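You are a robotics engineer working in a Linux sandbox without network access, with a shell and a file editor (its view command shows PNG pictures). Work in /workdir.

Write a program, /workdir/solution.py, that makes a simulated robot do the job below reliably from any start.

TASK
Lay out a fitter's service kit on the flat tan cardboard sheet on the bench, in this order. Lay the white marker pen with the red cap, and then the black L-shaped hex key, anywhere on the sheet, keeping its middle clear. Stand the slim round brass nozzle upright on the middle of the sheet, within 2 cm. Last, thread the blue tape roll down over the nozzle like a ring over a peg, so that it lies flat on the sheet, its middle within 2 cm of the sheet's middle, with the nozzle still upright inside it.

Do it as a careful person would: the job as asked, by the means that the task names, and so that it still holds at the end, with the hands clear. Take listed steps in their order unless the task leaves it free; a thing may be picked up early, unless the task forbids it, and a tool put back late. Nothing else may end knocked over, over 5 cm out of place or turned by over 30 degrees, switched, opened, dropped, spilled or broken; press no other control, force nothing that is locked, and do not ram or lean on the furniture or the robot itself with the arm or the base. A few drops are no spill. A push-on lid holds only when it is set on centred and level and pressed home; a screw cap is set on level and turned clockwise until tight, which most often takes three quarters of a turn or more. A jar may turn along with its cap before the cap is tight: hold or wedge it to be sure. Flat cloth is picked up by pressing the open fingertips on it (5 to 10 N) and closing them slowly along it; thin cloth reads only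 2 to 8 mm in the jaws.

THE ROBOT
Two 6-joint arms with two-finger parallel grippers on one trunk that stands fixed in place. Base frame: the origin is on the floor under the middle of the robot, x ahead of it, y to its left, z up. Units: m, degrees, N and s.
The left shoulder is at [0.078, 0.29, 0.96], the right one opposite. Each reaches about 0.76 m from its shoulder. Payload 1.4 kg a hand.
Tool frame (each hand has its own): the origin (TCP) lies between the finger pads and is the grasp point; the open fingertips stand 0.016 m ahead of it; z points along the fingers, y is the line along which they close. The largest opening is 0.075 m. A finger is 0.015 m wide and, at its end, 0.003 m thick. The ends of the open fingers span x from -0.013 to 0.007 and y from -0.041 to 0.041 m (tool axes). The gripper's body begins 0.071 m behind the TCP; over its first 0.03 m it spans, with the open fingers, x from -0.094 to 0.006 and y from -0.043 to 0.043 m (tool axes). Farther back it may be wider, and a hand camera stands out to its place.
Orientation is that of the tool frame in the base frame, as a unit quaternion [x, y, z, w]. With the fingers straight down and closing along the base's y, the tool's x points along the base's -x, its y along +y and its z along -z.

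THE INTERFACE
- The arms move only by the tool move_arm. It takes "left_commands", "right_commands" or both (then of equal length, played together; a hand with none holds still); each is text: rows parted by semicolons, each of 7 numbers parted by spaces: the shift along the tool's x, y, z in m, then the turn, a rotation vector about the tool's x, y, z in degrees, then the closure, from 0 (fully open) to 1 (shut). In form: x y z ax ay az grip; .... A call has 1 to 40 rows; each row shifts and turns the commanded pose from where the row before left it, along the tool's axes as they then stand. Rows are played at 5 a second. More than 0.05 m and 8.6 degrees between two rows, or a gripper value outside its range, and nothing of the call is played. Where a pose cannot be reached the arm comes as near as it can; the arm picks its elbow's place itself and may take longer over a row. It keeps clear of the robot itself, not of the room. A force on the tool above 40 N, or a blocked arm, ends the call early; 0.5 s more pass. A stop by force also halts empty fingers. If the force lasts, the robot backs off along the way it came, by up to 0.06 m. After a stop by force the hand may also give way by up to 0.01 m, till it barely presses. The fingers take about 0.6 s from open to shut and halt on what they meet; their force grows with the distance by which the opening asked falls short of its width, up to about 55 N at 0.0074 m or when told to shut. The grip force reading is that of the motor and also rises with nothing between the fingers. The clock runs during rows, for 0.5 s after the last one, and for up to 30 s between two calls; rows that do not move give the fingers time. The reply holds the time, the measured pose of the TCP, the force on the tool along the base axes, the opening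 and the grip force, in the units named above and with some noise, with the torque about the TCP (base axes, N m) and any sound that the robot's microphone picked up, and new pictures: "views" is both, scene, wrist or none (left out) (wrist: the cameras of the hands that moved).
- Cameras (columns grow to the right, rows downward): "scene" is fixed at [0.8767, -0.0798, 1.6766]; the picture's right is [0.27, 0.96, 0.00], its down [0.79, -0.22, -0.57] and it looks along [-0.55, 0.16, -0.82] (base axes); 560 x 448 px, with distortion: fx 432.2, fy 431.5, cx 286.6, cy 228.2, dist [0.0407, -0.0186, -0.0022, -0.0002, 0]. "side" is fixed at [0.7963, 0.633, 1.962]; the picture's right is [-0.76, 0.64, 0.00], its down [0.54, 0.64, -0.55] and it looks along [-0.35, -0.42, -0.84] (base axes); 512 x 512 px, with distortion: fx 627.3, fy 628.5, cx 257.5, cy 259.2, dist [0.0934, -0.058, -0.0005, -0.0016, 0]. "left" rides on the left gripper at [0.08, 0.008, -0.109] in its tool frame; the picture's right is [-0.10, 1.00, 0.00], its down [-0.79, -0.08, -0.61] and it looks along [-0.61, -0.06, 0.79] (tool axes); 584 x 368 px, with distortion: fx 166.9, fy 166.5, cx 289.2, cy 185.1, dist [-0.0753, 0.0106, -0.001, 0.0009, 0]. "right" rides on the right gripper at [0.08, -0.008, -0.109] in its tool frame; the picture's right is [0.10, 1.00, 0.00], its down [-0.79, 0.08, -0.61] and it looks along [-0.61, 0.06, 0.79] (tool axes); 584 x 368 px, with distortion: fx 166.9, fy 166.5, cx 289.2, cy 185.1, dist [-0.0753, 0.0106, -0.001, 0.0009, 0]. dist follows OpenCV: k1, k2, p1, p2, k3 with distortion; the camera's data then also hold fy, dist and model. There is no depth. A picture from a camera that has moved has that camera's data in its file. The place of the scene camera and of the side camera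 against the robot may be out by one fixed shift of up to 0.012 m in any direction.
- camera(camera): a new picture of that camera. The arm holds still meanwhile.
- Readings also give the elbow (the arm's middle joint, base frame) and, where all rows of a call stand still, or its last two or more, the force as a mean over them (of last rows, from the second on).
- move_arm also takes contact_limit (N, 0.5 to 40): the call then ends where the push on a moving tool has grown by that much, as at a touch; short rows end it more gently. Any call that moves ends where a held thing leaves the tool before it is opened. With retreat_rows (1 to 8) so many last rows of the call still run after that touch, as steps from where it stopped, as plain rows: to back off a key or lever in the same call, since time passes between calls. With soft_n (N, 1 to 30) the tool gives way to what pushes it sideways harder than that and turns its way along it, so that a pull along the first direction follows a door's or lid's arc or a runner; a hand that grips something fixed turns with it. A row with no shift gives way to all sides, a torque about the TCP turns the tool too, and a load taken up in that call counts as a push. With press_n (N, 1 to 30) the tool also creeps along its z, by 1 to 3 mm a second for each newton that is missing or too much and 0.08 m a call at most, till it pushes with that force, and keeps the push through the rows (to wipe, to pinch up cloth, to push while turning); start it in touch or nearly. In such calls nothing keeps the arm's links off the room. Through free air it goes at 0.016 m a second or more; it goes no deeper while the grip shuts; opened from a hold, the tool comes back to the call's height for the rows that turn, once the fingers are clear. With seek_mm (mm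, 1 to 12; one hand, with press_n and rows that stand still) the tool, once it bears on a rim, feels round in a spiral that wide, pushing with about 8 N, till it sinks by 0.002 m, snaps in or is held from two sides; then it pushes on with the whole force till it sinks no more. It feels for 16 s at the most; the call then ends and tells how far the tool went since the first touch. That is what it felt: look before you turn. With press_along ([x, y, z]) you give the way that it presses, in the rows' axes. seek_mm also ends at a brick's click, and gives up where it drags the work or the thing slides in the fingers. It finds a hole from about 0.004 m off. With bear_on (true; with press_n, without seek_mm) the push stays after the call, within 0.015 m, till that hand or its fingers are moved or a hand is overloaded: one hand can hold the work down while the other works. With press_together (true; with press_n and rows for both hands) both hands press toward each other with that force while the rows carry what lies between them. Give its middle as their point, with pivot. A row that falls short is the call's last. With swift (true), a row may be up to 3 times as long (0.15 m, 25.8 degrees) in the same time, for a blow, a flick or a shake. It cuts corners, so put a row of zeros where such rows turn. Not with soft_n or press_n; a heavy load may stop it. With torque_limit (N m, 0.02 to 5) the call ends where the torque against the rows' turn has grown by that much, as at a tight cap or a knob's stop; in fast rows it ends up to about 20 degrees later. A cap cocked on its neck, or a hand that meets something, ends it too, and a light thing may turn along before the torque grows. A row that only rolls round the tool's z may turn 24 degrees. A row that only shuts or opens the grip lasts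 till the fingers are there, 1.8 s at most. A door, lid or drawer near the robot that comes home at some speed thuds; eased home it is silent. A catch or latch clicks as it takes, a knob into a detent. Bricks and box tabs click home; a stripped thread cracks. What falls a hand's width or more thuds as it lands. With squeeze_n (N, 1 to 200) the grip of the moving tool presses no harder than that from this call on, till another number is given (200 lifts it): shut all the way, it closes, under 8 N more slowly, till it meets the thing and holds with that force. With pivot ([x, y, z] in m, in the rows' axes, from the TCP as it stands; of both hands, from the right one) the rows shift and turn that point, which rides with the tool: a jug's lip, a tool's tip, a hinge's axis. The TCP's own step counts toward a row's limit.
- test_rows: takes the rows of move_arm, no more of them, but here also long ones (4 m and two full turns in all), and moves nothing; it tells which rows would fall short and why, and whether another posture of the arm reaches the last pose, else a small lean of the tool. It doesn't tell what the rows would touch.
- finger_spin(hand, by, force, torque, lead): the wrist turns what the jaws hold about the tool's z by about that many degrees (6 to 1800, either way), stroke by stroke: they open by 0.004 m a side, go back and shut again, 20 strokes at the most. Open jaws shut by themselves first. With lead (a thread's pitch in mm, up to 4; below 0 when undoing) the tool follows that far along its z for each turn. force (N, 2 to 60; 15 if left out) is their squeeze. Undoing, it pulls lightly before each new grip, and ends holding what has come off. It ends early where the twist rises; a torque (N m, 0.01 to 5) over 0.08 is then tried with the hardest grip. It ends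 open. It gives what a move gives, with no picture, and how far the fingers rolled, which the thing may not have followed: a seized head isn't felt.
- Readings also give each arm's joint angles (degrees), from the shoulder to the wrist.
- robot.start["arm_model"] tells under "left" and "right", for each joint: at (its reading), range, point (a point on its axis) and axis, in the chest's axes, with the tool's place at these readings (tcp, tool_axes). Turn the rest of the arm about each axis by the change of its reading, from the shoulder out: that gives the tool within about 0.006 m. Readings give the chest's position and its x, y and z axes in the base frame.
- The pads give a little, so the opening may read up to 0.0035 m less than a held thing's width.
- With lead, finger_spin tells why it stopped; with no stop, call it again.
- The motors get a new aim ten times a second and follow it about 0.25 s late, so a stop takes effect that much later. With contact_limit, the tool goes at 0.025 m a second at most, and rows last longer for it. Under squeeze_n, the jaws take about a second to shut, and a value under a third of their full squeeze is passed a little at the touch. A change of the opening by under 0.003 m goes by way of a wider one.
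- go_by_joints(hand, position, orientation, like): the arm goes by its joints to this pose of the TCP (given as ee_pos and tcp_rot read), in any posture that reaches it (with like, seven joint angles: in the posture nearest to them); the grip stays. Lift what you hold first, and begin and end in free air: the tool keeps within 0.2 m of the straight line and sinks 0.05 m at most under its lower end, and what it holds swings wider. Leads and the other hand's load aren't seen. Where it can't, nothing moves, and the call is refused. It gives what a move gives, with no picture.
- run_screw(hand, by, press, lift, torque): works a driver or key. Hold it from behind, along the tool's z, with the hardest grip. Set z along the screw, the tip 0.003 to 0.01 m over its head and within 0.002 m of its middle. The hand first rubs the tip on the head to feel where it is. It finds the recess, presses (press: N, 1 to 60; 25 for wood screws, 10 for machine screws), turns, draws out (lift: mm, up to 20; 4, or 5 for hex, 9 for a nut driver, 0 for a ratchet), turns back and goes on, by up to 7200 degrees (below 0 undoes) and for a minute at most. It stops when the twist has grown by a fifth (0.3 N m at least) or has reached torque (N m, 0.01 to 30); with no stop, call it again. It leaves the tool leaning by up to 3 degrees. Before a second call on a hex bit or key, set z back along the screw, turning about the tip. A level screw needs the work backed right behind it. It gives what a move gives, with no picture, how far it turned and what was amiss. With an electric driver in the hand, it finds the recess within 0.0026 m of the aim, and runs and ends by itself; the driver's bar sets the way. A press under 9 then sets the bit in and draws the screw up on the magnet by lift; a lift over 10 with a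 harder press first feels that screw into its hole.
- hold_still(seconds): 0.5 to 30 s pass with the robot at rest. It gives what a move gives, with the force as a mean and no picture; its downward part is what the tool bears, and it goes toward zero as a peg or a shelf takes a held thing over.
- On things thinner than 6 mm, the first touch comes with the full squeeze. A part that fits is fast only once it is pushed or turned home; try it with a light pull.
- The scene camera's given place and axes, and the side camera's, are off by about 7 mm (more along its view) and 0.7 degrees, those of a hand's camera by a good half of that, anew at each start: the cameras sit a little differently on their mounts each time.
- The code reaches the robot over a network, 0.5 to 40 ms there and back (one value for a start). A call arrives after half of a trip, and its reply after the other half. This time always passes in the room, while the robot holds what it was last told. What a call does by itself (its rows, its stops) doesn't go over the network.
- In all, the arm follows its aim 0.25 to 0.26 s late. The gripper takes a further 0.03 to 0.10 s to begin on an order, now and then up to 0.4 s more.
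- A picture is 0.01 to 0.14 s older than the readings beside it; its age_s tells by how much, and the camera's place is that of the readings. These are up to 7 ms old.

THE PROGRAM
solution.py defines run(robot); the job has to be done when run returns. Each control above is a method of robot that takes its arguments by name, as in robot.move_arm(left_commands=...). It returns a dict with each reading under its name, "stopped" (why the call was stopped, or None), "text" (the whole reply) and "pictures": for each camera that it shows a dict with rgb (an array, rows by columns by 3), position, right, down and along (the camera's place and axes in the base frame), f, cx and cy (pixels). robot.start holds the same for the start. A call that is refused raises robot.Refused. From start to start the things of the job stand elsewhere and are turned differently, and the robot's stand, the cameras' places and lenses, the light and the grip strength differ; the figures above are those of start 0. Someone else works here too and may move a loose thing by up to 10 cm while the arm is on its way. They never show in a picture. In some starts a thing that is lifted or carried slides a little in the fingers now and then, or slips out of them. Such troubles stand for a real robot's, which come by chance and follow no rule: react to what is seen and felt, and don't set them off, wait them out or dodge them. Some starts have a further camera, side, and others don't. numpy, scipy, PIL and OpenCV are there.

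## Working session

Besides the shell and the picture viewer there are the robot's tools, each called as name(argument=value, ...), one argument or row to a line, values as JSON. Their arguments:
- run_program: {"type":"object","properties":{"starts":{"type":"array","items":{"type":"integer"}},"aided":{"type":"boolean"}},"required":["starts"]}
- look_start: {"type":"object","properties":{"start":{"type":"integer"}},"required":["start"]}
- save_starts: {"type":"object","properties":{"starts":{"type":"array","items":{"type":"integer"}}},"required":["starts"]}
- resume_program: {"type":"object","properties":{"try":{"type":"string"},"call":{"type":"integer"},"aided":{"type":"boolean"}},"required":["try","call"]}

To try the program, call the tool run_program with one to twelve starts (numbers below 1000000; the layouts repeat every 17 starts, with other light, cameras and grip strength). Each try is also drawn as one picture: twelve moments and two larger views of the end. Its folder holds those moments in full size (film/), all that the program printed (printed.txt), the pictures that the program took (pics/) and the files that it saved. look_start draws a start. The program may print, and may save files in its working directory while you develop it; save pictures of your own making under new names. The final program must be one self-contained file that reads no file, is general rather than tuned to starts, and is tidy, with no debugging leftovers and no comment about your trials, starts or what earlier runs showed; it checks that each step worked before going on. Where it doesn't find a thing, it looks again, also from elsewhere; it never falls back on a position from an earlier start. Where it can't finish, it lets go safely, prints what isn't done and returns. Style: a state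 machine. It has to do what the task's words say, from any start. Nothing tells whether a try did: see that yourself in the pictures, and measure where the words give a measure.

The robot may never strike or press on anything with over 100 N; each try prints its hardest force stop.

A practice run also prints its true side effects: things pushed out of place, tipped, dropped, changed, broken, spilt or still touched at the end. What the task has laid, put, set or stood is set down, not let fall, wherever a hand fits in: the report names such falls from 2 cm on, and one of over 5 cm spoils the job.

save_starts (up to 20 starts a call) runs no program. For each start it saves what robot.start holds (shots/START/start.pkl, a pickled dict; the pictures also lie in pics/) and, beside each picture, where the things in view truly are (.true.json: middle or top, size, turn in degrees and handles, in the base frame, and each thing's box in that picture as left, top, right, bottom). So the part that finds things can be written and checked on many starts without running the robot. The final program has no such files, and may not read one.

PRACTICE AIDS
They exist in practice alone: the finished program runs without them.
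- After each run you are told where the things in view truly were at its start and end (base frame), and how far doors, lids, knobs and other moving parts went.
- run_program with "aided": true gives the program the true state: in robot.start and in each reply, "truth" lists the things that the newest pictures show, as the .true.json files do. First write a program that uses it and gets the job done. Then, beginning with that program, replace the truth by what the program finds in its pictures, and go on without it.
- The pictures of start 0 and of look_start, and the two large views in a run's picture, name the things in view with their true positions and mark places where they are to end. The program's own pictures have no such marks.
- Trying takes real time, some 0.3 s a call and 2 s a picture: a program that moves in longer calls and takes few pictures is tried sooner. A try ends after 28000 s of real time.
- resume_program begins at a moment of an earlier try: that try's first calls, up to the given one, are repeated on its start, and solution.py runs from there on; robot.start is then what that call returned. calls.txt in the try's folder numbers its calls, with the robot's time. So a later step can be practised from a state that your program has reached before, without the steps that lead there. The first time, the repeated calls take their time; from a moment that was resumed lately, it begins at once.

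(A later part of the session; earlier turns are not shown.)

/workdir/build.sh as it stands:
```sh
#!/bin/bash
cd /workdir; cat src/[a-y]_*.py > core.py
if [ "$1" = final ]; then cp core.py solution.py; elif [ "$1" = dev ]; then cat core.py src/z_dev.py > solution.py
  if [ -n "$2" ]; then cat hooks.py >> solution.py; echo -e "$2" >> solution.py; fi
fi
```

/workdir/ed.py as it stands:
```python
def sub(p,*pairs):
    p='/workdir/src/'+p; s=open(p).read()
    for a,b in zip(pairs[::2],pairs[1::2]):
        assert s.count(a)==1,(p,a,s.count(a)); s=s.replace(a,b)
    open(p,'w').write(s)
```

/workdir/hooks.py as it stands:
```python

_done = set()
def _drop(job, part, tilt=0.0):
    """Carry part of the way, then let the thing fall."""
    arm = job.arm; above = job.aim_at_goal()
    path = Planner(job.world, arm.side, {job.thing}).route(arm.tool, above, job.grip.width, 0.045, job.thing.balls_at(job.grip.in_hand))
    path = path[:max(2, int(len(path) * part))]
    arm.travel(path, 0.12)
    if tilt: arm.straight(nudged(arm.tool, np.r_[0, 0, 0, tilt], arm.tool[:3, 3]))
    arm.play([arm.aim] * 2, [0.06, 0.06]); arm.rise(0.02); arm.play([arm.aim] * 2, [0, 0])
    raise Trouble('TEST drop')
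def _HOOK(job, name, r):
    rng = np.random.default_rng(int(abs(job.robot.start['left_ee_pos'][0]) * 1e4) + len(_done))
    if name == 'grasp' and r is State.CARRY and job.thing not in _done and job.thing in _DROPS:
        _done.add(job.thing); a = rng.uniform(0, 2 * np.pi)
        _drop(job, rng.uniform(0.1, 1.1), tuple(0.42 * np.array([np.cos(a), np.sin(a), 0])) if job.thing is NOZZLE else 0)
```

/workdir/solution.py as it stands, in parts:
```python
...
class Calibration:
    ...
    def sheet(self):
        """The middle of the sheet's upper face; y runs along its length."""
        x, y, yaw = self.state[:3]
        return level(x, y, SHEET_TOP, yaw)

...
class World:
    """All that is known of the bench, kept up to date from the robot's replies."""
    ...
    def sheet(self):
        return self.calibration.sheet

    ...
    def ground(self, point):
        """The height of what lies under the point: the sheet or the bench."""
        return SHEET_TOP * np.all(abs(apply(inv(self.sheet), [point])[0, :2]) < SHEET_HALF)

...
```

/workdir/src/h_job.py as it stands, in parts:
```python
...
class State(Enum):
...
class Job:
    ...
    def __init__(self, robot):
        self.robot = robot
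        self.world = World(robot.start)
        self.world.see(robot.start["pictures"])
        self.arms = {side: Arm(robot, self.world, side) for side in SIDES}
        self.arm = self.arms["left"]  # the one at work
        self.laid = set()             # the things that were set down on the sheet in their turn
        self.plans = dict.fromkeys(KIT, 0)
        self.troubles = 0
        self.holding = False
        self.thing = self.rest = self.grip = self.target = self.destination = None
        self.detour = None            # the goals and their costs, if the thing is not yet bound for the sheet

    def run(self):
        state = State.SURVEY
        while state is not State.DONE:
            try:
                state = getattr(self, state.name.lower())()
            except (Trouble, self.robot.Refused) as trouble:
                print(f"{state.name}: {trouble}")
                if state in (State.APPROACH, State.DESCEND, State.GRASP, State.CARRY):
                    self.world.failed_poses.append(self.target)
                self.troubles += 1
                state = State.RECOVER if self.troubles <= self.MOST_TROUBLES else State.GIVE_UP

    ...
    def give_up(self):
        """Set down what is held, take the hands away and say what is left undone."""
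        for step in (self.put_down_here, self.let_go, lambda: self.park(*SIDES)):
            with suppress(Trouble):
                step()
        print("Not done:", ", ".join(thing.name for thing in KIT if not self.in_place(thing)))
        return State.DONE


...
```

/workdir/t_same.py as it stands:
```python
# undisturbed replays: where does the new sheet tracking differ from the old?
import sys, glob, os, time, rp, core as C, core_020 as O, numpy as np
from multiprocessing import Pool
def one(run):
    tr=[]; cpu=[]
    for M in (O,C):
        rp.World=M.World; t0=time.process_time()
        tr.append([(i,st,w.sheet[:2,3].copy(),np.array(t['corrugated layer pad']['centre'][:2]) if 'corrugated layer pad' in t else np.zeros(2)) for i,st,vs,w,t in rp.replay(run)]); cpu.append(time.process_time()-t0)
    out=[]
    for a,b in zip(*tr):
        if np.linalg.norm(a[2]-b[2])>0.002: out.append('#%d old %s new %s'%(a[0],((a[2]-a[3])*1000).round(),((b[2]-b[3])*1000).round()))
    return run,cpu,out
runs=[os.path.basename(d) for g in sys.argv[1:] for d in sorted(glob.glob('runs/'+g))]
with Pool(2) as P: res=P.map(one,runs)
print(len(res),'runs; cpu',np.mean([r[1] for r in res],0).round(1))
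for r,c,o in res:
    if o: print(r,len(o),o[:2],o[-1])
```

```bash
cd /workdir && export OMP_NUM_THREADS=1 OPENBLAS_NUM_THREADS=1 && timeout 570 python t_same.py '020_*' '018_*' '016_*' '013_*' '015_*' '012_*' '014_*'
```

```text
51 runs; cpu [5.  5.5]
020_start123456 1 ['#130 old [-1. -3.] new [-0. -1.]'] #130 old [-1. -3.] new [-0. -1.]
016_start72 2 ['#138 old [0. 4.] new [-2.  1.]', '#154 old [-1.  3.] new [-2.  1.]'] #154 old [-1.  3.] new [-2.  1.]
013_start53 1 ['#115 old [-1. -1.] new [-1.  1.]'] #115 old [-1. -1.] new [-1.  1.]
013_start59 3 ['#50 old [-2.  5.] new [-2.  0.]', '#160 old [-2.  7.] new [-2.  0.]'] #166 old [-3.  3.] new [-3.  0.]
015_start67 1 ['#64 old [-3.  5.] new [-3.  1.]'] #64 old [-3.  5.] new [-3.  1.]
015_start70 1 ['#55 old [-4. -4.] new [-3. -1.]'] #55 old [-4. -4.] new [-3. -1.]
015_start81 2 ['#245 old [-0.  7.] new [-1.  2.]', '#258 old [-4.  0.] new [-2.  1.]'] #258 old [-4.  0.] new [-2.  1.]
014_start49 1 ['#144 old [-5.  4.] new [-3.  1.]'] #144 old [-5.  4.] new [-3.  1.]
014_start65 5 ['#67 old [ 1. -6.] new [-2. -0.]', '#83 old [ 1. -5.] new [-2. -0.]'] #100 old [-0. -0.] new [-2.  1.]
```

```bash
cd /workdir && export OMP_NUM_THREADS=1 OPENBLAS_NUM_THREADS=1 && cat > /tmp/e.py <<'EOF'
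from ed import sub
sub('h_job.py',
'''        self.robot = robot
        self.world = World(robot.start)
''','''        self.robot = robot
        self.mishaps = Trouble, robot.Refused, ValueError, cv2.error  # the last two: a fit has broken down
        self.world = World(robot.start)
''',
'''except (Trouble, self.robot.Refused) as trouble:''','''except self.mishaps as trouble:''',
'''with suppress(Trouble):''','''with suppress(*self.mishaps):''')
EOF
PYTHONPATH=/workdir python /tmp/e.py && ./build.sh dev && cat >> solution.py <<'EOF'

_moved = set(); _NOSIDE = True
def _HOOK(job, name, r):
    if name == 'grasp' and r is State.CARRY and job.thing not in _moved:
        _moved.add(job.thing); w = job.world
        rng = np.random.default_rng(int(abs(job.robot.start['left_ee_pos'][0]) * 1e4) + len(_moved))
        riding = {t: inv(w.sheet) @ F for t, F in w.places.items() if w.ground(F[:3, 3]) and t is not job.thing}
        d = (0, rng.choice([-1, 1]) * rng.uniform(.018, .03)) if rng.uniform() < .5 else (rng.uniform(-.04, .01), rng.uniform(-.09, .09))
        w.calibration.state[:2] += w.sheet[:2, :2] @ d; print('TEST sheet', np.round(d, 3))
        w.places.update({t: w.sheet @ F for t, F in riding.items()})
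EOF
```

```text
(no output)
```

run_program(
  starts=[85,89,94,99],
  aided=true,
)

```text
start 85: the program ran to its end; ended at 195 s after 171 calls; force stops 0; side effects: none; picture: runs/021_start85/film.png
truly, at the start (base frame, m): marker pen middle [0.51, 0.437, 0.769], turned 44.0 degrees; corrugated layer pad middle [0.474, -0.006, 0.761], turned -166.0 degrees; hex key middle [0.379, -0.35, 0.762], turned 108.0 degrees; brass nozzle middle [0.391, -0.266, 0.785], turned -83.0 degrees; masking tape middle [0.397, 0.258, 0.772], turned -6.0 degrees; brass fitting middle [0.66, 0.485, 0.807], turned 90.0 degrees; brass fitting middle [0.659, 0.448, 0.807], turned 161.0 degrees; brass fitting middle [0.659, 0.086, 0.807], turned -139.0 degrees; brass fitting middle [0.659, 0.411, 0.807], turned 40.0 degrees; brass fitting middle [0.66, 0.375, 0.807], turned 164.0 degrees
truly, at the end (base frame, m): marker pen middle [0.451, 0.098, 0.771], turned 29.0 degrees; corrugated layer pad middle [0.475, -0.006, 0.761], turned -166.0 degrees; hex key middle [0.509, -0.125, 0.765], turned 178.0 degrees; brass nozzle middle [0.473, -0.008, 0.788], turned -84.0 degrees; masking tape middle [0.468, -0.007, 0.775], turned -16.0 degrees; bench carton front flap middle [0.604, -0.475, 0.84], turned to 258.0 degrees (shut 0.0, open 240.0); brass fitting middle [0.659, 0.448, 0.807], turned 161.0 degrees; brass fitting middle [0.659, 0.411, 0.807], turned 40.0 degrees; brass fitting middle [0.66, 0.485, 0.807], turned 90.0 degrees; brass fitting middle [0.66, 0.375, 0.807], turned 164.0 degrees; brass fitting middle [0.659, 0.338, 0.807], turned 160.0 degrees; brass fitting middle [0.66, 0.301, 0.807], turned 157.0 degrees; brass fitting middle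 [0.659, 0.264, 0.807], turned -80.0 degrees
truly, parts that move: bench carton front flap turns from 0 (shut) to 240 (open) degrees: 258 at the start, 258 to 258 on the way, 258 at the end; bench carton left flap turns from 0 (shut) to 240 (open) degrees: 255 at the start, 255 to 255 on the way, 255 at the end; bench carton right flap turns from 0 (shut) to 240 (open) degrees: 255 at the start, 255 to 255 on the way, 255 at the end
TEST sheet [ 0.    -0.018]
TEST sheet [-0.012  0.075]
TEST sheet [ 0.    -0.018]
TEST sheet [0.    0.025]
The kit is laid out.

start 89: the program ran to its end; ended at 189 s after 153 calls; force stops 0; side effects: none; picture: runs/021_start89/film.png
truly, at the start (base frame, m): marker pen middle [0.482, 0.318, 0.769], turned -131.0 degrees; corrugated layer pad middle [0.524, -0.104, 0.761], turned 174.0 degrees; hex key middle [0.594, -0.447, 0.762], turned 43.0 degrees; brass nozzle middle [0.544, -0.301, 0.785], turned -71.0 degrees; masking tape middle [0.511, 0.168, 0.772], turned -168.0 degrees; brass fitting middle [0.71, 0.072, 0.807], turned -26.0 degrees; brass fitting middle [0.71, 0.178, 0.807], turned 157.0 degrees; brass fitting middle [0.709, 0.036, 0.807], turned -139.0 degrees; brass fitting middle [0.709, 0.214, 0.807], turned -80.0 degrees; brass fitting middle [0.71, 0.251, 0.807], turned 157.0 degrees
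truly, at the end (base frame, m): marker pen middle [0.532, 0.019, 0.771], turned 174.0 degrees; corrugated layer pad middle [0.524, -0.103, 0.761], turned 174.0 degrees; hex key middle [0.525, -0.205, 0.765], turned -6.0 degrees; brass nozzle middle [0.522, -0.104, 0.788], turned -71.0 degrees; masking tape middle [0.523, -0.107, 0.775], turned -166.0 degrees; bench carton front flap middle [0.654, -0.525, 0.84], turned to 258.0 degrees (shut 0.0, open 240.0)
truly, parts that move: bench carton front flap turns from 0 (shut) to 240 (open) degrees: 258 at the start, 258 to 258 on the way, 258 at the end; bench carton left flap turns from 0 (shut) to 240 (open) degrees: 255 at the start, 255 to 255 on the way, 255 at the end; bench carton right flap turns from 0 (shut) to 240 (open) degrees: 255 at the start, 255 to 255 on the way, 255 at the end; leak tester clamp turns from 0 (shut) to 100 (open) degrees: 100 at the start, 100 to 100 on the way, 100 at the end
TEST sheet [0.    0.022]
TEST sheet [0.    0.024]
TEST sheet [-0.034 -0.025]
TEST sheet [0.    0.021]
The kit is laid out.

start 94: the program ran to its end; ended at 304 s after 243 calls; force stops 0; side effects: none; picture: runs/021_start94/film.png
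truly, at the start (base frame, m): marker pen middle [0.517, 0.416, 0.769], turned 123.0 degrees; corrugated layer pad middle [0.475, -0.008, 0.761], turned -14.0 degrees; hex key middle [0.466, -0.369, 0.762], turned 97.0 degrees; brass nozzle middle [0.595, -0.325, 0.785], turned -139.0 degrees; masking tape middle [0.448, 0.243, 0.772], turned -96.0 degrees
truly, at the end (base frame, m): marker pen middle [0.506, 0.123, 0.772], turned -180.0 degrees; corrugated layer pad middle [0.479, 0.004, 0.761], turned -13.0 degrees; hex key middle [0.471, -0.111, 0.765], turned 1.0 degrees; brass nozzle middle [0.478, -0.001, 0.788], turned -130.0 degrees; masking tape middle [0.472, 0.007, 0.775], turned 175.0 degrees; bench carton front flap middle [0.654, -0.425, 0.84], turned to 258.0 degrees (shut 0.0, open 240.0)
truly, parts that move: bench carton front flap turns from 0 (shut) to 240 (open) degrees: 258 at the start, 258 to 258 on the way, 258 at the end; bench carton left flap turns from 0 (shut) to 240 (open) degrees: 255 at the start, 255 to 255 on the way, 255 at the end; bench carton right flap turns from 0 (shut) to 240 (open) degrees: 255 at the start, 255 to 255 on the way, 255 at the end
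DESCEND: the marker pen is not between the fingers
TEST sheet [ 0.   -0.03]
CARRY: stopped in row 12 (left hand): the held thing left the tool; the commanded pose is now the measured one
TEST sheet [ 0.    -0.025]
CARRY: stopped in row 11 (right hand): the held thing left the tool; the commanded pose is now the measured one
TEST sheet [0.001 0.016]
TEST sheet [ 0.    -0.027]
CARRY: stopped in row 14 (left hand): the held thing left the tool; the commanded pose is now the measured one
GRASP: the tape roll is not in the hand
The kit is laid out.

start 99: the program ran to its end; ended at 193 s after 158 calls; force stops 0; side effects: none; picture: runs/021_start99/film.png
truly, at the start (base frame, m): marker pen middle [0.412, 0.447, 0.769], turned 71.0 degrees; corrugated layer pad middle [0.459, -0.085, 0.761], turned 21.0 degrees; hex key middle [0.493, -0.384, 0.762], turned 155.0 degrees; brass nozzle middle [0.509, -0.3, 0.785], turned -95.0 degrees; masking tape middle [0.465, 0.221, 0.772], turned 4.0 degrees; brass fitting middle [0.66, 0.122, 0.807], turned -26.0 degrees; brass fitting middle [0.659, 0.086, 0.807], turned -139.0 degrees; brass fitting middle [0.66, 0.228, 0.807], turned 157.0 degrees; brass fitting middle [0.659, 0.264, 0.807], turned -80.0 degrees; brass fitting middle [0.66, 0.301, 0.807], turned 157.0 degrees; brass fitting middle [0.696, 0.123, 0.807], turned -150.0 degrees; brass fitting middle [0.697, 0.086, 0.807], turned 159.0 degrees; brass fitting middle [0.696, 0.227, 0.807], turned 28.0 degrees; brass fitting middle [0.659, 0.338, 0.807], turned 160.0 degrees; brass fitting middle [0.696, 0.264, 0.807], turned 85.0 degrees
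truly, at the end (base frame, m): marker pen middle [0.42, 0.017, 0.771], turned 37.0 degrees; corrugated layer pad middle [0.459, -0.085, 0.761], turned 21.0 degrees; hex key middle [0.49, -0.215, 0.765], turned -174.0 degrees; brass nozzle middle [0.459, -0.085, 0.788], turned -96.0 degrees; masking tape middle [0.449, -0.08, 0.775], turned 36.0 degrees; bench carton front flap middle [0.604, -0.475, 0.84], turned to 258.0 degrees (shut 0.0, open 240.0); brass fitting middle [0.659, 0.448, 0.807], turned 161.0 degrees; brass fitting middle [0.659, 0.411, 0.807], turned 40.0 degrees; brass fitting middle [0.66, 0.485, 0.807], turned 90.0 degrees; brass fitting middle [0.66, 0.375, 0.807], turned 164.0 degrees; brass fitting middle [0.659, 0.338, 0.807], turned 160.0 degrees; brass fitting middle [0.66, 0.301, 0.807], turned 157.0 degrees
truly, parts that move: bench carton front flap turns from 0 (shut) to 240 (open) degrees: 258 at the start, 258 to 258 on the way, 258 at the end; bench carton left flap turns from 0 (shut) to 240 (open) degrees: 255 at the start, 255 to 255 on the way, 255 at the end; bench carton right flap turns from 0 (shut) to 240 (open) degrees: 255 at the start, 255 to 255 on the way, 255 at the end
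TEST sheet [-0.038  0.046]
TEST sheet [-0.013 -0.036]
TEST sheet [-0.027 -0.009]
TEST sheet [ 0.   -0.03]
The kit is laid out.
```

```bash
cd /workdir && ./build.sh final && cp solution.py final_022.py && python -c "import solution; print(solution.run)" && grep -n -i -E "truth|pickle|TEST|_HOOK|imwrite|imread|debug|trial|layout|start [0-9]" solution.py; grep -n "print(" solution.py; wc -l solution.py
```

```text
<function run at 0x7f3093665d00>
728:        beyond = np.array([cv2.pointPolygonTest(outline, pixel, True) < -2 for pixel in view.project(ring)])
1349:                print(f"{state.name}: {trouble}")
1508:        print(f"The {self.thing.name} is nowhere to be seen.")
1670:        print("The kit is laid out.")
1678:        print("Not done:", ", ".join(thing.name for thing in KIT if not self.in_place(thing)))
1683 solution.py
```

run_program(
  starts=[200,201,202,203,204,205,206,207,208,209,210,211],
)

```text
start 200: the program ran to its end; ended at 212 s after 188 calls; force stops 0; side effects: none; picture: runs/022_start200/film.png
truly, at the start (base frame, m): marker pen middle [0.42, 0.486, 0.769], turned 125.0 degrees; corrugated layer pad middle [0.442, -0.019, 0.761], turned -2.0 degrees; hex key middle [0.385, -0.257, 0.762], turned 49.0 degrees; brass nozzle middle [0.543, -0.279, 0.785], turned 179.0 degrees; masking tape middle [0.392, 0.262, 0.772], turned -101.0 degrees; brass fitting middle [0.659, 0.498, 0.807], turned 161.0 degrees; brass fitting middle [0.659, 0.461, 0.807], turned 40.0 degrees; brass fitting middle [0.66, 0.535, 0.807], turned 90.0 degrees
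truly, at the end (base frame, m): marker pen middle [0.442, 0.095, 0.772], turned 163.0 degrees; corrugated layer pad middle [0.442, -0.019, 0.761], turned -2.0 degrees; hex key middle [0.447, -0.135, 0.765], turned 13.0 degrees; brass nozzle middle [0.442, -0.02, 0.788], turned 172.0 degrees; masking tape middle [0.431, -0.018, 0.775], turned -124.0 degrees; bench carton front flap middle [0.604, -0.425, 0.84], turned to 258.0 degrees (shut 0.0, open 240.0); brass fitting middle [0.66, 0.425, 0.807], turned 164.0 degrees; brass fitting middle [0.659, 0.461, 0.807], turned 40.0 degrees; brass fitting middle [0.659, 0.388, 0.807], turned 160.0 degrees; brass fitting middle [0.659, 0.498, 0.807], turned 161.0 degrees; brass fitting middle [0.66, 0.351, 0.807], turned 157.0 degrees; brass fitting middle [0.66, 0.535, 0.807], turned 90.0 degrees; brass fitting middle [0.659, 0.314, 0.807], turned -80.0 degrees; brass fitting middle [0.66, 0.278, 0.807], turned 157.0 degrees
truly, parts that move: bench carton front flap turns from 0 (shut) to 240 (open) degrees: 258 at the start, 258 to 258 on the way, 258 at the end; bench carton left flap turns from 0 (shut) to 240 (open) degrees: 255 at the start, 255 to 255 on the way, 255 at the end; bench carton right flap turns from 0 (shut) to 240 (open) degrees: 255 at the start, 255 to 255 on the way, 255 at the end
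DESCEND: the tape roll is not between the fingers
The kit is laid out.

start 201: the program ran to its end; ended at 173 s after 152 calls; force stops 0; side effects: none; picture: runs/022_start201/film.png
truly, at the start (base frame, m): marker pen middle [0.412, 0.447, 0.769], turned 71.0 degrees; corrugated layer pad middle [0.459, -0.085, 0.761], turned 21.0 degrees; hex key middle [0.493, -0.384, 0.762], turned 155.0 degrees; brass nozzle middle [0.509, -0.3, 0.785], turned -95.0 degrees; masking tape middle [0.465, 0.221, 0.772], turned 4.0 degrees; brass fitting middle [0.66, 0.122, 0.807], turned -26.0 degrees; brass fitting middle [0.659, 0.086, 0.807], turned -139.0 degrees; bench carton front flap middle [0.604, -0.475, 0.84], turned to 258.0 degrees (shut 0.0, open 240.0); brass fitting middle [0.66, 0.228, 0.807], turned 157.0 degrees; brass fitting middle [0.659, 0.264, 0.807], turned -80.0 degrees; brass fitting middle [0.696, 0.123, 0.807], turned -150.0 degrees; brass fitting middle [0.66, 0.301, 0.807], turned 157.0 degrees; brass fitting middle [0.697, 0.086, 0.807], turned 159.0 degrees; brass fitting middle [0.696, 0.227, 0.807], turned 28.0 degrees
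truly, at the end (base frame, m): marker pen middle [0.419, 0.02, 0.772], turned 35.0 degrees; corrugated layer pad middle [0.459, -0.085, 0.761], turned 21.0 degrees; hex key middle [0.512, -0.197, 0.765], turned -174.0 degrees; brass nozzle middle [0.459, -0.085, 0.788], turned -91.0 degrees; masking tape middle [0.458, -0.089, 0.775], turned 9.0 degrees; bench carton front flap middle [0.604, -0.475, 0.84], turned to 258.0 degrees (shut 0.0, open 240.0); brass fitting middle [0.659, 0.448, 0.807], turned 161.0 degrees; brass fitting middle [0.659, 0.411, 0.807], turned 40.0 degrees; brass fitting middle [0.66, 0.485, 0.807], turned 90.0 degrees; brass fitting middle [0.66, 0.375, 0.807], turned 164.0 degrees; brass fitting middle [0.659, 0.338, 0.807], turned 160.0 degrees; brass fitting middle [0.66, 0.301, 0.807], turned 157.0 degrees; brass fitting middle [0.659, 0.264, 0.807], turned -80.0 degrees
truly, parts that move: bench carton front flap turns from 0 (shut) to 240 (open) degrees: 258 at the start, 258 to 258 on the way, 258 at the end; bench carton left flap turns from 0 (shut) to 240 (open) degrees: 255 at the start, 255 to 255 on the way, 255 at the end; bench carton right flap turns from 0 (shut) to 240 (open) degrees: 255 at the start, 255 to 255 on the way, 255 at the end
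The kit is laid out.

start 202: the program ran to its end; ended at 204 s after 173 calls; force stops 0; side effects: none; picture: runs/022_start202/film.png
truly, at the start (base frame, m): marker pen middle [0.543, 0.307, 0.769], turned 80.0 degrees; corrugated layer pad middle [0.496, -0.105, 0.761], turned 3.0 degrees; hex key middle [0.472, -0.354, 0.762], turned -156.0 degrees; brass nozzle middle [0.581, -0.425, 0.785], turned -136.0 degrees; masking tape middle [0.489, 0.136, 0.772], turned 86.0 degrees; brass fitting middle [0.66, 0.435, 0.807], turned 90.0 degrees; brass fitting middle [0.659, 0.398, 0.807], turned 161.0 degrees; brass fitting middle [0.659, 0.361, 0.807], turned 40.0 degrees; brass fitting middle [0.66, 0.325, 0.807], turned 164.0 degrees; brass fitting middle [0.659, 0.288, 0.807], turned 160.0 degrees; bench carton front flap middle [0.604, -0.525, 0.84], turned to 258.0 degrees (shut 0.0, open 240.0); brass fitting middle [0.696, 0.436, 0.807], turned -33.0 degrees; brass fitting middle [0.696, 0.398, 0.807], turned 156.0 degrees; brass fitting middle [0.66, 0.251, 0.807], turned 157.0 degrees; brass fitting middle [0.659, 0.036, 0.807], turned -139.0 degrees; brass fitting middle [0.696, 0.361, 0.807], turned 42.0 degrees
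truly, at the end (base frame, m): marker pen middle [0.495, 0.001, 0.771], turned 18.0 degrees; corrugated layer pad middle [0.496, -0.105, 0.761], turned 3.0 degrees; hex key middle [0.484, -0.227, 0.765], turned -178.0 degrees; brass nozzle middle [0.499, -0.105, 0.788], turned -134.0 degrees; masking tape middle [0.493, -0.1, 0.775], turned 79.0 degrees; bench carton front flap middle [0.604, -0.525, 0.84], turned to 258.0 degrees (shut 0.0, open 240.0); brass fitting middle [0.66, 0.435, 0.807], turned 90.0 degrees; brass fitting middle [0.659, 0.398, 0.807], turned 161.0 degrees; brass fitting middle [0.659, 0.361, 0.807], turned 40.0 degrees; brass fitting middle [0.66, 0.325, 0.807], turned 164.0 degrees; brass fitting middle [0.659, 0.288, 0.807], turned 160.0 degrees; brass fitting middle [0.696, 0.436, 0.807], turned -33.0 degrees; brass fitting middle [0.696, 0.398, 0.807], turned 156.0 degrees
truly, parts that move: bench carton front flap turns from 0 (shut) to 240 (open) degrees: 258 at the start, 258 to 258 on the way, 258 at the end; bench carton left flap turns from 0 (shut) to 240 (open) degrees: 255 at the start, 255 to 255 on the way, 255 at the end; bench carton right flap turns from 0 (shut) to 240 (open) degrees: 255 at the start, 255 to 255 on the way, 255 at the end
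GRASP: the tape roll is not in the hand
The kit is laid out.

start 203: the program ran to its end; ended at 274 s after 240 calls; force stops 0; side effects: none; picture: runs/022_start203/film.png
truly, at the start (base frame, m): marker pen middle [0.51, 0.274, 0.769], turned 159.0 degrees; corrugated layer pad middle [0.52, -0.1, 0.761], turned 0.0 degrees; hex key middle [0.469, -0.332, 0.762], turned -130.0 degrees; brass nozzle middle [0.629, -0.401, 0.785], turned 86.0 degrees; masking tape middle [0.48, 0.148, 0.772], turned -169.0 degrees; brass fitting middle [0.71, 0.072, 0.807], turned -26.0 degrees; brass fitting middle [0.709, 0.036, 0.807], turned -139.0 degrees; brass fitting middle [0.71, 0.178, 0.807], turned 157.0 degrees; brass fitting middle [0.709, 0.214, 0.807], turned -80.0 degrees; brass fitting middle [0.71, 0.251, 0.807], turned 157.0 degrees
truly, at the end (base frame, m): marker pen middle [0.518, 0.012, 0.772], turned 165.0 degrees; corrugated layer pad middle [0.52, -0.1, 0.761], turned 0.0 degrees; hex key middle [0.528, -0.224, 0.765], turned 179.0 degrees; brass nozzle middle [0.519, -0.103, 0.788], turned -158.0 degrees; masking tape middle [0.516, -0.098, 0.775], turned 176.0 degrees; bench carton front flap middle [0.654, -0.525, 0.84], turned to 258.0 degrees (shut 0.0, open 240.0)
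truly, parts that move: bench carton front flap turns from 0 (shut) to 240 (open) degrees: 258 at the start, 258 to 258 on the way, 258 at the end; bench carton left flap turns from 0 (shut) to 240 (open) degrees: 255 at the start, 255 to 255 on the way, 255 at the end; bench carton right flap turns from 0 (shut) to 240 (open) degrees: 255 at the start, 255 to 255 on the way, 255 at the end; bench carton back flap turns from 0 (shut) to 240 (open) degrees: 258 at the start, 258 to 258 on the way, 258 at the end
DESCEND: the hex key is not between the fingers
CARRY: stopped in row 8 (right hand): the held thing left the tool; the commanded pose is now the measured one
The kit is laid out.

start 204: the program ran to its end; ended at 184 s after 160 calls; force stops 0; side effects: none; picture: runs/022_start204/film.png
truly, at the start (base frame, m): marker pen middle [0.51, 0.437, 0.769], turned 44.0 degrees; corrugated layer pad middle [0.474, -0.006, 0.761], turned -166.0 degrees; hex key middle [0.379, -0.35, 0.762], turned 108.0 degrees; brass nozzle middle [0.391, -0.266, 0.785], turned -83.0 degrees; masking tape middle [0.397, 0.258, 0.772], turned -6.0 degrees; brass fitting middle [0.66, 0.122, 0.807], turned -26.0 degrees; brass fitting middle [0.659, 0.086, 0.807], turned -139.0 degrees; brass fitting middle [0.66, 0.228, 0.807], turned 157.0 degrees; brass fitting middle [0.659, 0.264, 0.807], turned -80.0 degrees
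truly, at the end (base frame, m): marker pen middle [0.447, 0.103, 0.772], turned 29.0 degrees; corrugated layer pad middle [0.474, -0.006, 0.761], turned -166.0 degrees; hex key middle [0.512, -0.125, 0.765], turned 179.0 degrees; brass nozzle middle [0.473, -0.009, 0.788], turned -86.0 degrees; masking tape middle [0.466, 0.003, 0.775], turned -14.0 degrees; bench carton front flap middle [0.604, -0.475, 0.84], turned to 258.0 degrees (shut 0.0, open 240.0); brass fitting middle [0.659, 0.411, 0.807], turned 40.0 degrees; brass fitting middle [0.659, 0.448, 0.807], turned 161.0 degrees; brass fitting middle [0.66, 0.485, 0.807], turned 90.0 degrees; brass fitting middle [0.66, 0.375, 0.807], turned 164.0 degrees; brass fitting middle [0.659, 0.338, 0.807], turned 160.0 degrees; brass fitting middle [0.66, 0.301, 0.807], turned 157.0 degrees
truly, parts that move: bench carton front flap turns from 0 (shut) to 240 (open) degrees: 258 at the start, 258 to 258 on the way, 258 at the end; bench carton left flap turns from 0 (shut) to 240 (open) degrees: 255 at the start, 255 to 255 on the way, 255 at the end; bench carton right flap turns from 0 (shut) to 240 (open) degrees: 255 at the start, 255 to 255 on the way, 255 at the end
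The kit is laid out.

start 205: the program ran to its end; ended at 174 s after 154 calls; force stops 0; side effects: none; picture: runs/022_start205/film.png
truly, at the start (base frame, m): marker pen middle [0.388, 0.386, 0.769], turned 12.0 degrees; corrugated layer pad middle [0.42, 0.0, 0.761], turned 0.0 degrees; hex key middle [0.46, -0.319, 0.762], turned 19.0 degrees; brass nozzle middle [0.478, -0.229, 0.785], turned -24.0 degrees; masking tape middle [0.367, 0.243, 0.772], turned 82.0 degrees; brass fitting middle [0.609, 0.136, 0.807], turned -139.0 degrees; brass fitting middle [0.61, 0.172, 0.807], turned -26.0 degrees; brass fitting middle [0.61, 0.278, 0.807], turned 157.0 degrees; brass fitting middle [0.647, 0.136, 0.807], turned 159.0 degrees; brass fitting middle [0.646, 0.173, 0.807], turned -150.0 degrees; brass fitting middle [0.609, 0.314, 0.807], turned -80.0 degrees; brass fitting middle [0.646, 0.277, 0.807], turned 28.0 degrees; brass fitting middle [0.683, 0.136, 0.807], turned -142.0 degrees; brass fitting middle [0.61, 0.351, 0.807], turned 157.0 degrees; brass fitting middle [0.683, 0.172, 0.807], turned 160.0 degrees; brass fitting middle [0.646, 0.314, 0.807], turned 85.0 degrees
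truly, at the end (base frame, m): marker pen middle [0.419, 0.111, 0.772], turned 15.0 degrees; corrugated layer pad middle [0.42, 0.0, 0.761], turned 0.0 degrees; hex key middle [0.431, -0.115, 0.765], turned 15.0 degrees; brass nozzle middle [0.417, -0.001, 0.788], turned -25.0 degrees; masking tape middle [0.413, 0.005, 0.775], turned 77.0 degrees; bench carton front flap middle [0.554, -0.425, 0.84], turned to 258.0 degrees (shut 0.0, open 240.0); brass fitting middle [0.61, 0.425, 0.807], turned 164.0 degrees; brass fitting middle [0.609, 0.461, 0.807], turned 40.0 degrees; brass fitting middle [0.609, 0.388, 0.807], turned 160.0 degrees; brass fitting middle [0.609, 0.498, 0.807], turned 161.0 degrees; brass fitting middle [0.61, 0.351, 0.807], turned 157.0 degrees; brass fitting middle [0.61, 0.535, 0.807], turned 90.0 degrees; brass fitting middle [0.609, 0.314, 0.807], turned -80.0 degrees; brass fitting middle [0.61, 0.278, 0.807], turned 157.0 degrees; brass fitting middle [0.647, 0.425, 0.807], turned 20.0 degrees; brass fitting middle [0.646, 0.461, 0.807], turned 42.0 degrees
truly, parts that move: bench carton front flap turns from 0 (shut) to 240 (open) degrees: 258 at the start, 258 to 258 on the way, 258 at the end; bench carton left flap turns from 0 (shut) to 240 (open) degrees: 255 at the start, 255 to 255 on the way, 255 at the end; bench carton right flap turns from 0 (shut) to 240 (open) degrees: 255 at the start, 255 to 255 on the way, 255 at the end
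The kit is laid out.

start 206: the program ran to its end; ended at 187 s after 167 calls; force stops 0; side effects: none; picture: runs/022_start206/film.png
truly, at the start (base frame, m): marker pen middle [0.472, 0.461, 0.769], turned 155.0 degrees; corrugated layer pad middle [0.498, 0.005, 0.761], turned -1.0 degrees; hex key middle [0.434, -0.407, 0.762], turned -152.0 degrees; brass nozzle middle [0.455, -0.232, 0.785], turned -44.0 degrees; masking tape middle [0.449, 0.333, 0.772], turned -179.0 degrees
truly, at the end (base frame, m): marker pen middle [0.501, 0.116, 0.772], turned 164.0 degrees; corrugated layer pad middle [0.498, 0.005, 0.761], turned -1.0 degrees; hex key middle [0.504, -0.117, 0.765], turned 178.0 degrees; brass nozzle middle [0.497, 0.003, 0.788], turned -45.0 degrees; masking tape middle [0.496, 0.003, 0.775], turned 175.0 degrees; bench carton front flap middle [0.654, -0.425, 0.84], turned to 258.0 degrees (shut 0.0, open 240.0)
truly, parts that move: bench carton front flap turns from 0 (shut) to 240 (open) degrees: 258 at the start, 258 to 258 on the way, 258 at the end; bench carton left flap turns from 0 (shut) to 240 (open) degrees: 255 at the start, 255 to 255 on the way, 255 at the end; bench carton right flap turns from 0 (shut) to 240 (open) degrees: 255 at the start, 255 to 255 on the way, 255 at the end
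The kit is laid out.

start 207: the program ran to its end; ended at 173 s after 153 calls; force stops 0; side effects: none; picture: runs/022_start207/film.png
truly, at the start (base frame, m): marker pen middle [0.506, 0.283, 0.769], turned 1.0 degrees; corrugated layer pad middle [0.442, -0.105, 0.761], turned 169.0 degrees; hex key middle [0.439, -0.483, 0.762], turned -151.0 degrees; brass nozzle middle [0.378, -0.303, 0.785], turned 90.0 degrees; masking tape middle [0.485, 0.158, 0.772], turned -87.0 degrees; brass fitting middle [0.659, 0.398, 0.807], turned 161.0 degrees; brass fitting middle [0.66, 0.435, 0.807], turned 90.0 degrees; brass fitting middle [0.659, 0.361, 0.807], turned 40.0 degrees; brass fitting middle [0.66, 0.325, 0.807], turned 164.0 degrees; brass fitting middle [0.659, 0.288, 0.807], turned 160.0 degrees; bench carton front flap middle [0.604, -0.525, 0.84], turned to 258.0 degrees (shut 0.0, open 240.0)
truly, at the end (base frame, m): marker pen middle [0.466, 0.004, 0.772], turned 4.0 degrees; corrugated layer pad middle [0.442, -0.105, 0.761], turned 169.0 degrees; hex key middle [0.426, -0.225, 0.765], turned 169.0 degrees; brass nozzle middle [0.44, -0.105, 0.788], turned 90.0 degrees; masking tape middle [0.442, -0.106, 0.775], turned -79.0 degrees; bench carton front flap middle [0.604, -0.525, 0.84], turned to 258.0 degrees (shut 0.0, open 240.0); brass fitting middle [0.66, 0.435, 0.807], turned 90.0 degrees; brass fitting middle [0.659, 0.398, 0.807], turned 161.0 degrees; brass fitting middle [0.659, 0.361, 0.807], turned 40.0 degrees; brass fitting middle [0.66, 0.325, 0.807], turned 164.0 degrees; brass fitting middle [0.659, 0.288, 0.807], turned 160.0 degrees
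truly, parts that move: bench carton front flap turns from 0 (shut) to 240 (open) degrees: 258 at the start, 258 to 258 on the way, 258 at the end; bench carton left flap turns from 0 (shut) to 240 (open) degrees: 255 at the start, 255 to 255 on the way, 255 at the end; bench carton right flap turns from 0 (shut) to 240 (open) degrees: 255 at the start, 255 to 255 on the way, 255 at the end
The kit is laid out.

start 208: the program ran to its end; ended at 184 s after 159 calls; force stops 0; side effects: none; picture: runs/022_start208/film.png
truly, at the start (base frame, m): marker pen middle [0.482, 0.318, 0.769], turned -131.0 degrees; corrugated layer pad middle [0.524, -0.104, 0.761], turned 174.0 degrees; hex key middle [0.594, -0.447, 0.762], turned 43.0 degrees; brass nozzle middle [0.544, -0.301, 0.785], turned -71.0 degrees; masking tape middle [0.511, 0.168, 0.772], turned -168.0 degrees
truly, at the end (base frame, m): marker pen middle [0.533, 0.018, 0.772], turned 173.0 degrees; corrugated layer pad middle [0.524, -0.104, 0.761], turned 174.0 degrees; hex key middle [0.526, -0.22, 0.765], turned 8.0 degrees; brass nozzle middle [0.524, -0.105, 0.788], turned -70.0 degrees; masking tape middle [0.517, -0.099, 0.775], turned -172.0 degrees; bench carton front flap middle [0.654, -0.525, 0.84], turned to 258.0 degrees (shut 0.0, open 240.0)
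truly, parts that move: bench carton front flap turns from 0 (shut) to 240 (open) degrees: 258 at the start, 258 to 258 on the way, 258 at the end; bench carton left flap turns from 0 (shut) to 240 (open) degrees: 255 at the start, 255 to 255 on the way, 255 at the end; bench carton right flap turns from 0 (shut) to 240 (open) degrees: 255 at the start, 255 to 255 on the way, 255 at the end; bench carton back flap turns from 0 (shut) to 240 (open) degrees: 258 at the start, 258 to 258 on the way, 258 at the end; leak tester clamp turns from 0 (shut) to 100 (open) degrees: 100 at the start, 100 to 100 on the way, 100 at the end
The kit is laid out.

start 209: the program ran to its end; ended at 180 s after 158 calls; force stops 0; side effects: none; picture: runs/022_start209/film.png
truly, at the start (base frame, m): marker pen middle [0.376, 0.429, 0.769], turned -82.0 degrees; corrugated layer pad middle [0.422, -0.039, 0.761], turned 5.0 degrees; hex key middle [0.361, -0.371, 0.762], turned -58.0 degrees; brass nozzle middle [0.353, -0.234, 0.785], turned -61.0 degrees; masking tape middle [0.351, 0.217, 0.772], turned 84.0 degrees; brass fitting middle [0.609, 0.448, 0.807], turned 161.0 degrees; brass fitting middle [0.61, 0.485, 0.807], turned 90.0 degrees; brass fitting middle [0.609, 0.411, 0.807], turned 40.0 degrees; brass fitting middle [0.61, 0.375, 0.807], turned 164.0 degrees; brass fitting middle [0.609, 0.338, 0.807], turned 160.0 degrees; brass fitting middle [0.61, 0.301, 0.807], turned 157.0 degrees; brass fitting middle [0.646, 0.448, 0.807], turned 156.0 degrees; brass fitting middle [0.646, 0.486, 0.807], turned -33.0 degrees; brass fitting middle [0.646, 0.411, 0.807], turned 42.0 degrees; brass fitting middle [0.647, 0.374, 0.807], turned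 20.0 degrees; brass fitting middle [0.609, 0.264, 0.807], turned -80.0 degrees
truly, at the end (base frame, m): marker pen middle [0.408, 0.074, 0.772], turned -160.0 degrees; corrugated layer pad middle [0.422, -0.039, 0.761], turned 5.0 degrees; hex key middle [0.424, -0.137, 0.765], turned -24.0 degrees; brass nozzle middle [0.42, -0.04, 0.788], turned -58.0 degrees; masking tape middle [0.412, -0.036, 0.775], turned 71.0 degrees; bench carton front flap middle [0.554, -0.475, 0.84], turned to 258.0 degrees (shut 0.0, open 240.0); brass fitting middle [0.609, 0.448, 0.807], turned 161.0 degrees; brass fitting middle [0.609, 0.411, 0.807], turned 40.0 degrees; brass fitting middle [0.61, 0.485, 0.807], turned 90.0 degrees; brass fitting middle [0.61, 0.375, 0.807], turned 164.0 degrees; brass fitting middle [0.609, 0.338, 0.807], turned 160.0 degrees; brass fitting middle [0.61, 0.301, 0.807], turned 157.0 degrees; brass fitting middle [0.646, 0.448, 0.807], turned 156.0 degrees; brass fitting middle [0.646, 0.411, 0.807], turned 42.0 degrees; brass fitting middle [0.646, 0.486, 0.807], turned -33.0 degrees; brass fitting middle [0.609, 0.264, 0.807], turned -80.0 degrees
truly, parts that move: bench carton front flap turns from 0 (shut) to 240 (open) degrees: 258 at the start, 258 to 258 on the way, 258 at the end; bench carton left flap turns from 0 (shut) to 240 (open) degrees: 255 at the start, 255 to 255 on the way, 255 at the end; bench carton right flap turns from 0 (shut) to 240 (open) degrees: 255 at the start, 255 to 255 on the way, 255 at the end
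The kit is laid out.

start 210: the program ran to its end; ended at 192 s after 169 calls; force stops 0; side effects: none; picture: runs/022_start210/film.png
truly, at the start (base frame, m): marker pen middle [0.577, 0.276, 0.769], turned -100.0 degrees; corrugated layer pad middle [0.447, -0.096, 0.761], turned -174.0 degrees; hex key middle [0.433, -0.326, 0.762], turned 135.0 degrees; brass nozzle middle [0.527, -0.403, 0.785], turned -161.0 degrees; masking tape middle [0.451, 0.173, 0.772], turned -78.0 degrees; brass fitting middle [0.66, 0.435, 0.807], turned 90.0 degrees; brass fitting middle [0.659, 0.398, 0.807], turned 161.0 degrees; brass fitting middle [0.659, 0.361, 0.807], turned 40.0 degrees; brass fitting middle [0.66, 0.325, 0.807], turned 164.0 degrees; brass fitting middle [0.659, 0.288, 0.807], turned 160.0 degrees; brass fitting middle [0.659, 0.036, 0.807], turned -139.0 degrees; brass fitting middle [0.696, 0.436, 0.807], turned -33.0 degrees; brass fitting middle [0.696, 0.398, 0.807], turned 156.0 degrees
truly, at the end (base frame, m): marker pen middle [0.433, 0.011, 0.772], turned -159.0 degrees; corrugated layer pad middle [0.447, -0.096, 0.761], turned -174.0 degrees; hex key middle [0.467, -0.217, 0.765], turned 171.0 degrees; brass nozzle middle [0.447, -0.095, 0.788], turned -157.0 degrees; masking tape middle [0.447, -0.097, 0.775], turned -71.0 degrees; bench carton front flap middle [0.604, -0.525, 0.84], turned to 258.0 degrees (shut 0.0, open 240.0); brass fitting middle [0.66, 0.435, 0.807], turned 90.0 degrees; brass fitting middle [0.659, 0.398, 0.807], turned 161.0 degrees; brass fitting middle [0.659, 0.361, 0.807], turned 40.0 degrees; brass fitting middle [0.66, 0.325, 0.807], turned 164.0 degrees; brass fitting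 middle [0.659, 0.288, 0.807], turned 160.0 degrees
truly, parts that move: bench carton front flap turns from 0 (shut) to 240 (open) degrees: 258 at the start, 258 to 258 on the way, 258 at the end; bench carton left flap turns from 0 (shut) to 240 (open) degrees: 255 at the start, 255 to 255 on the way, 255 at the end; bench carton right flap turns from 0 (shut) to 240 (open) degrees: 255 at the start, 255 to 255 on the way, 255 at the end
DESCEND: the marker pen is not between the fingers
The kit is laid out.

start 211: the program ran to its end; ended at 177 s after 154 calls; force stops 0; side effects: none; picture: runs/022_start211/film.png
truly, at the start (base frame, m): marker pen middle [0.524, 0.36, 0.769], turned -120.0 degrees; corrugated layer pad middle [0.47, 0.0, 0.761], turned 0.0 degrees; hex key middle [0.378, -0.298, 0.762], turned -113.0 degrees; brass nozzle middle [0.592, -0.317, 0.785], turned 0.0 degrees; masking tape middle [0.403, 0.25, 0.772], turned 173.0 degrees; brass fitting middle [0.659, 0.461, 0.807], turned 40.0 degrees; brass fitting middle [0.659, 0.498, 0.807], turned 161.0 degrees; brass fitting middle [0.66, 0.425, 0.807], turned 164.0 degrees; brass fitting middle [0.66, 0.535, 0.807], turned 90.0 degrees; brass fitting middle [0.659, 0.388, 0.807], turned 160.0 degrees; brass fitting middle [0.66, 0.351, 0.807], turned 157.0 degrees; brass fitting middle [0.659, 0.136, 0.807], turned -139.0 degrees
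truly, at the end (base frame, m): marker pen middle [0.469, 0.112, 0.772], turned -165.0 degrees; corrugated layer pad middle [0.47, 0.0, 0.761], turned 0.0 degrees; hex key middle [0.48, -0.121, 0.765], turned -180.0 degrees; brass nozzle middle [0.47, -0.003, 0.788], turned -1.0 degrees; masking tape middle [0.462, 0.005, 0.775], turned 167.0 degrees; bench carton front flap middle [0.604, -0.425, 0.84], turned to 258.0 degrees (shut 0.0, open 240.0); brass fitting middle [0.66, 0.425, 0.807], turned 164.0 degrees; brass fitting middle [0.659, 0.461, 0.807], turned 40.0 degrees; brass fitting middle [0.659, 0.388, 0.807], turned 160.0 degrees; brass fitting middle [0.659, 0.498, 0.807], turned 161.0 degrees; brass fitting middle [0.66, 0.351, 0.807], turned 157.0 degrees; brass fitting middle [0.66, 0.535, 0.807], turned 90.0 degrees; brass fitting middle [0.659, 0.314, 0.807], turned -80.0 degrees; brass fitting middle [0.66, 0.278, 0.807], turned 157.0 degrees
truly, parts that move: bench carton front flap turns from 0 (shut) to 240 (open) degrees: 258 at the start, 258 to 258 on the way, 258 at the end; bench carton left flap turns from 0 (shut) to 240 (open) degrees: 255 at the start, 255 to 255 on the way, 255 at the end; bench carton right flap turns from 0 (shut) to 240 (open) degrees: 255 at the start, 255 to 255 on the way, 255 at the end
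The kit is laid out.
```

```bash
cd /workdir && cmp solution.py final_022.py && echo same && wc -l solution.py && ls runs/022_start203 && cat runs/022_start203/printed.txt
```

```text
same
1683 solution.py
calls.txt
film
film.png
pics
printed.txt
solution.py
DESCEND: the hex key is not between the fingers
CARRY: stopped in row 8 (right hand): the held thing left the tool; the commanded pose is now the measured one
The kit is laid out.
```

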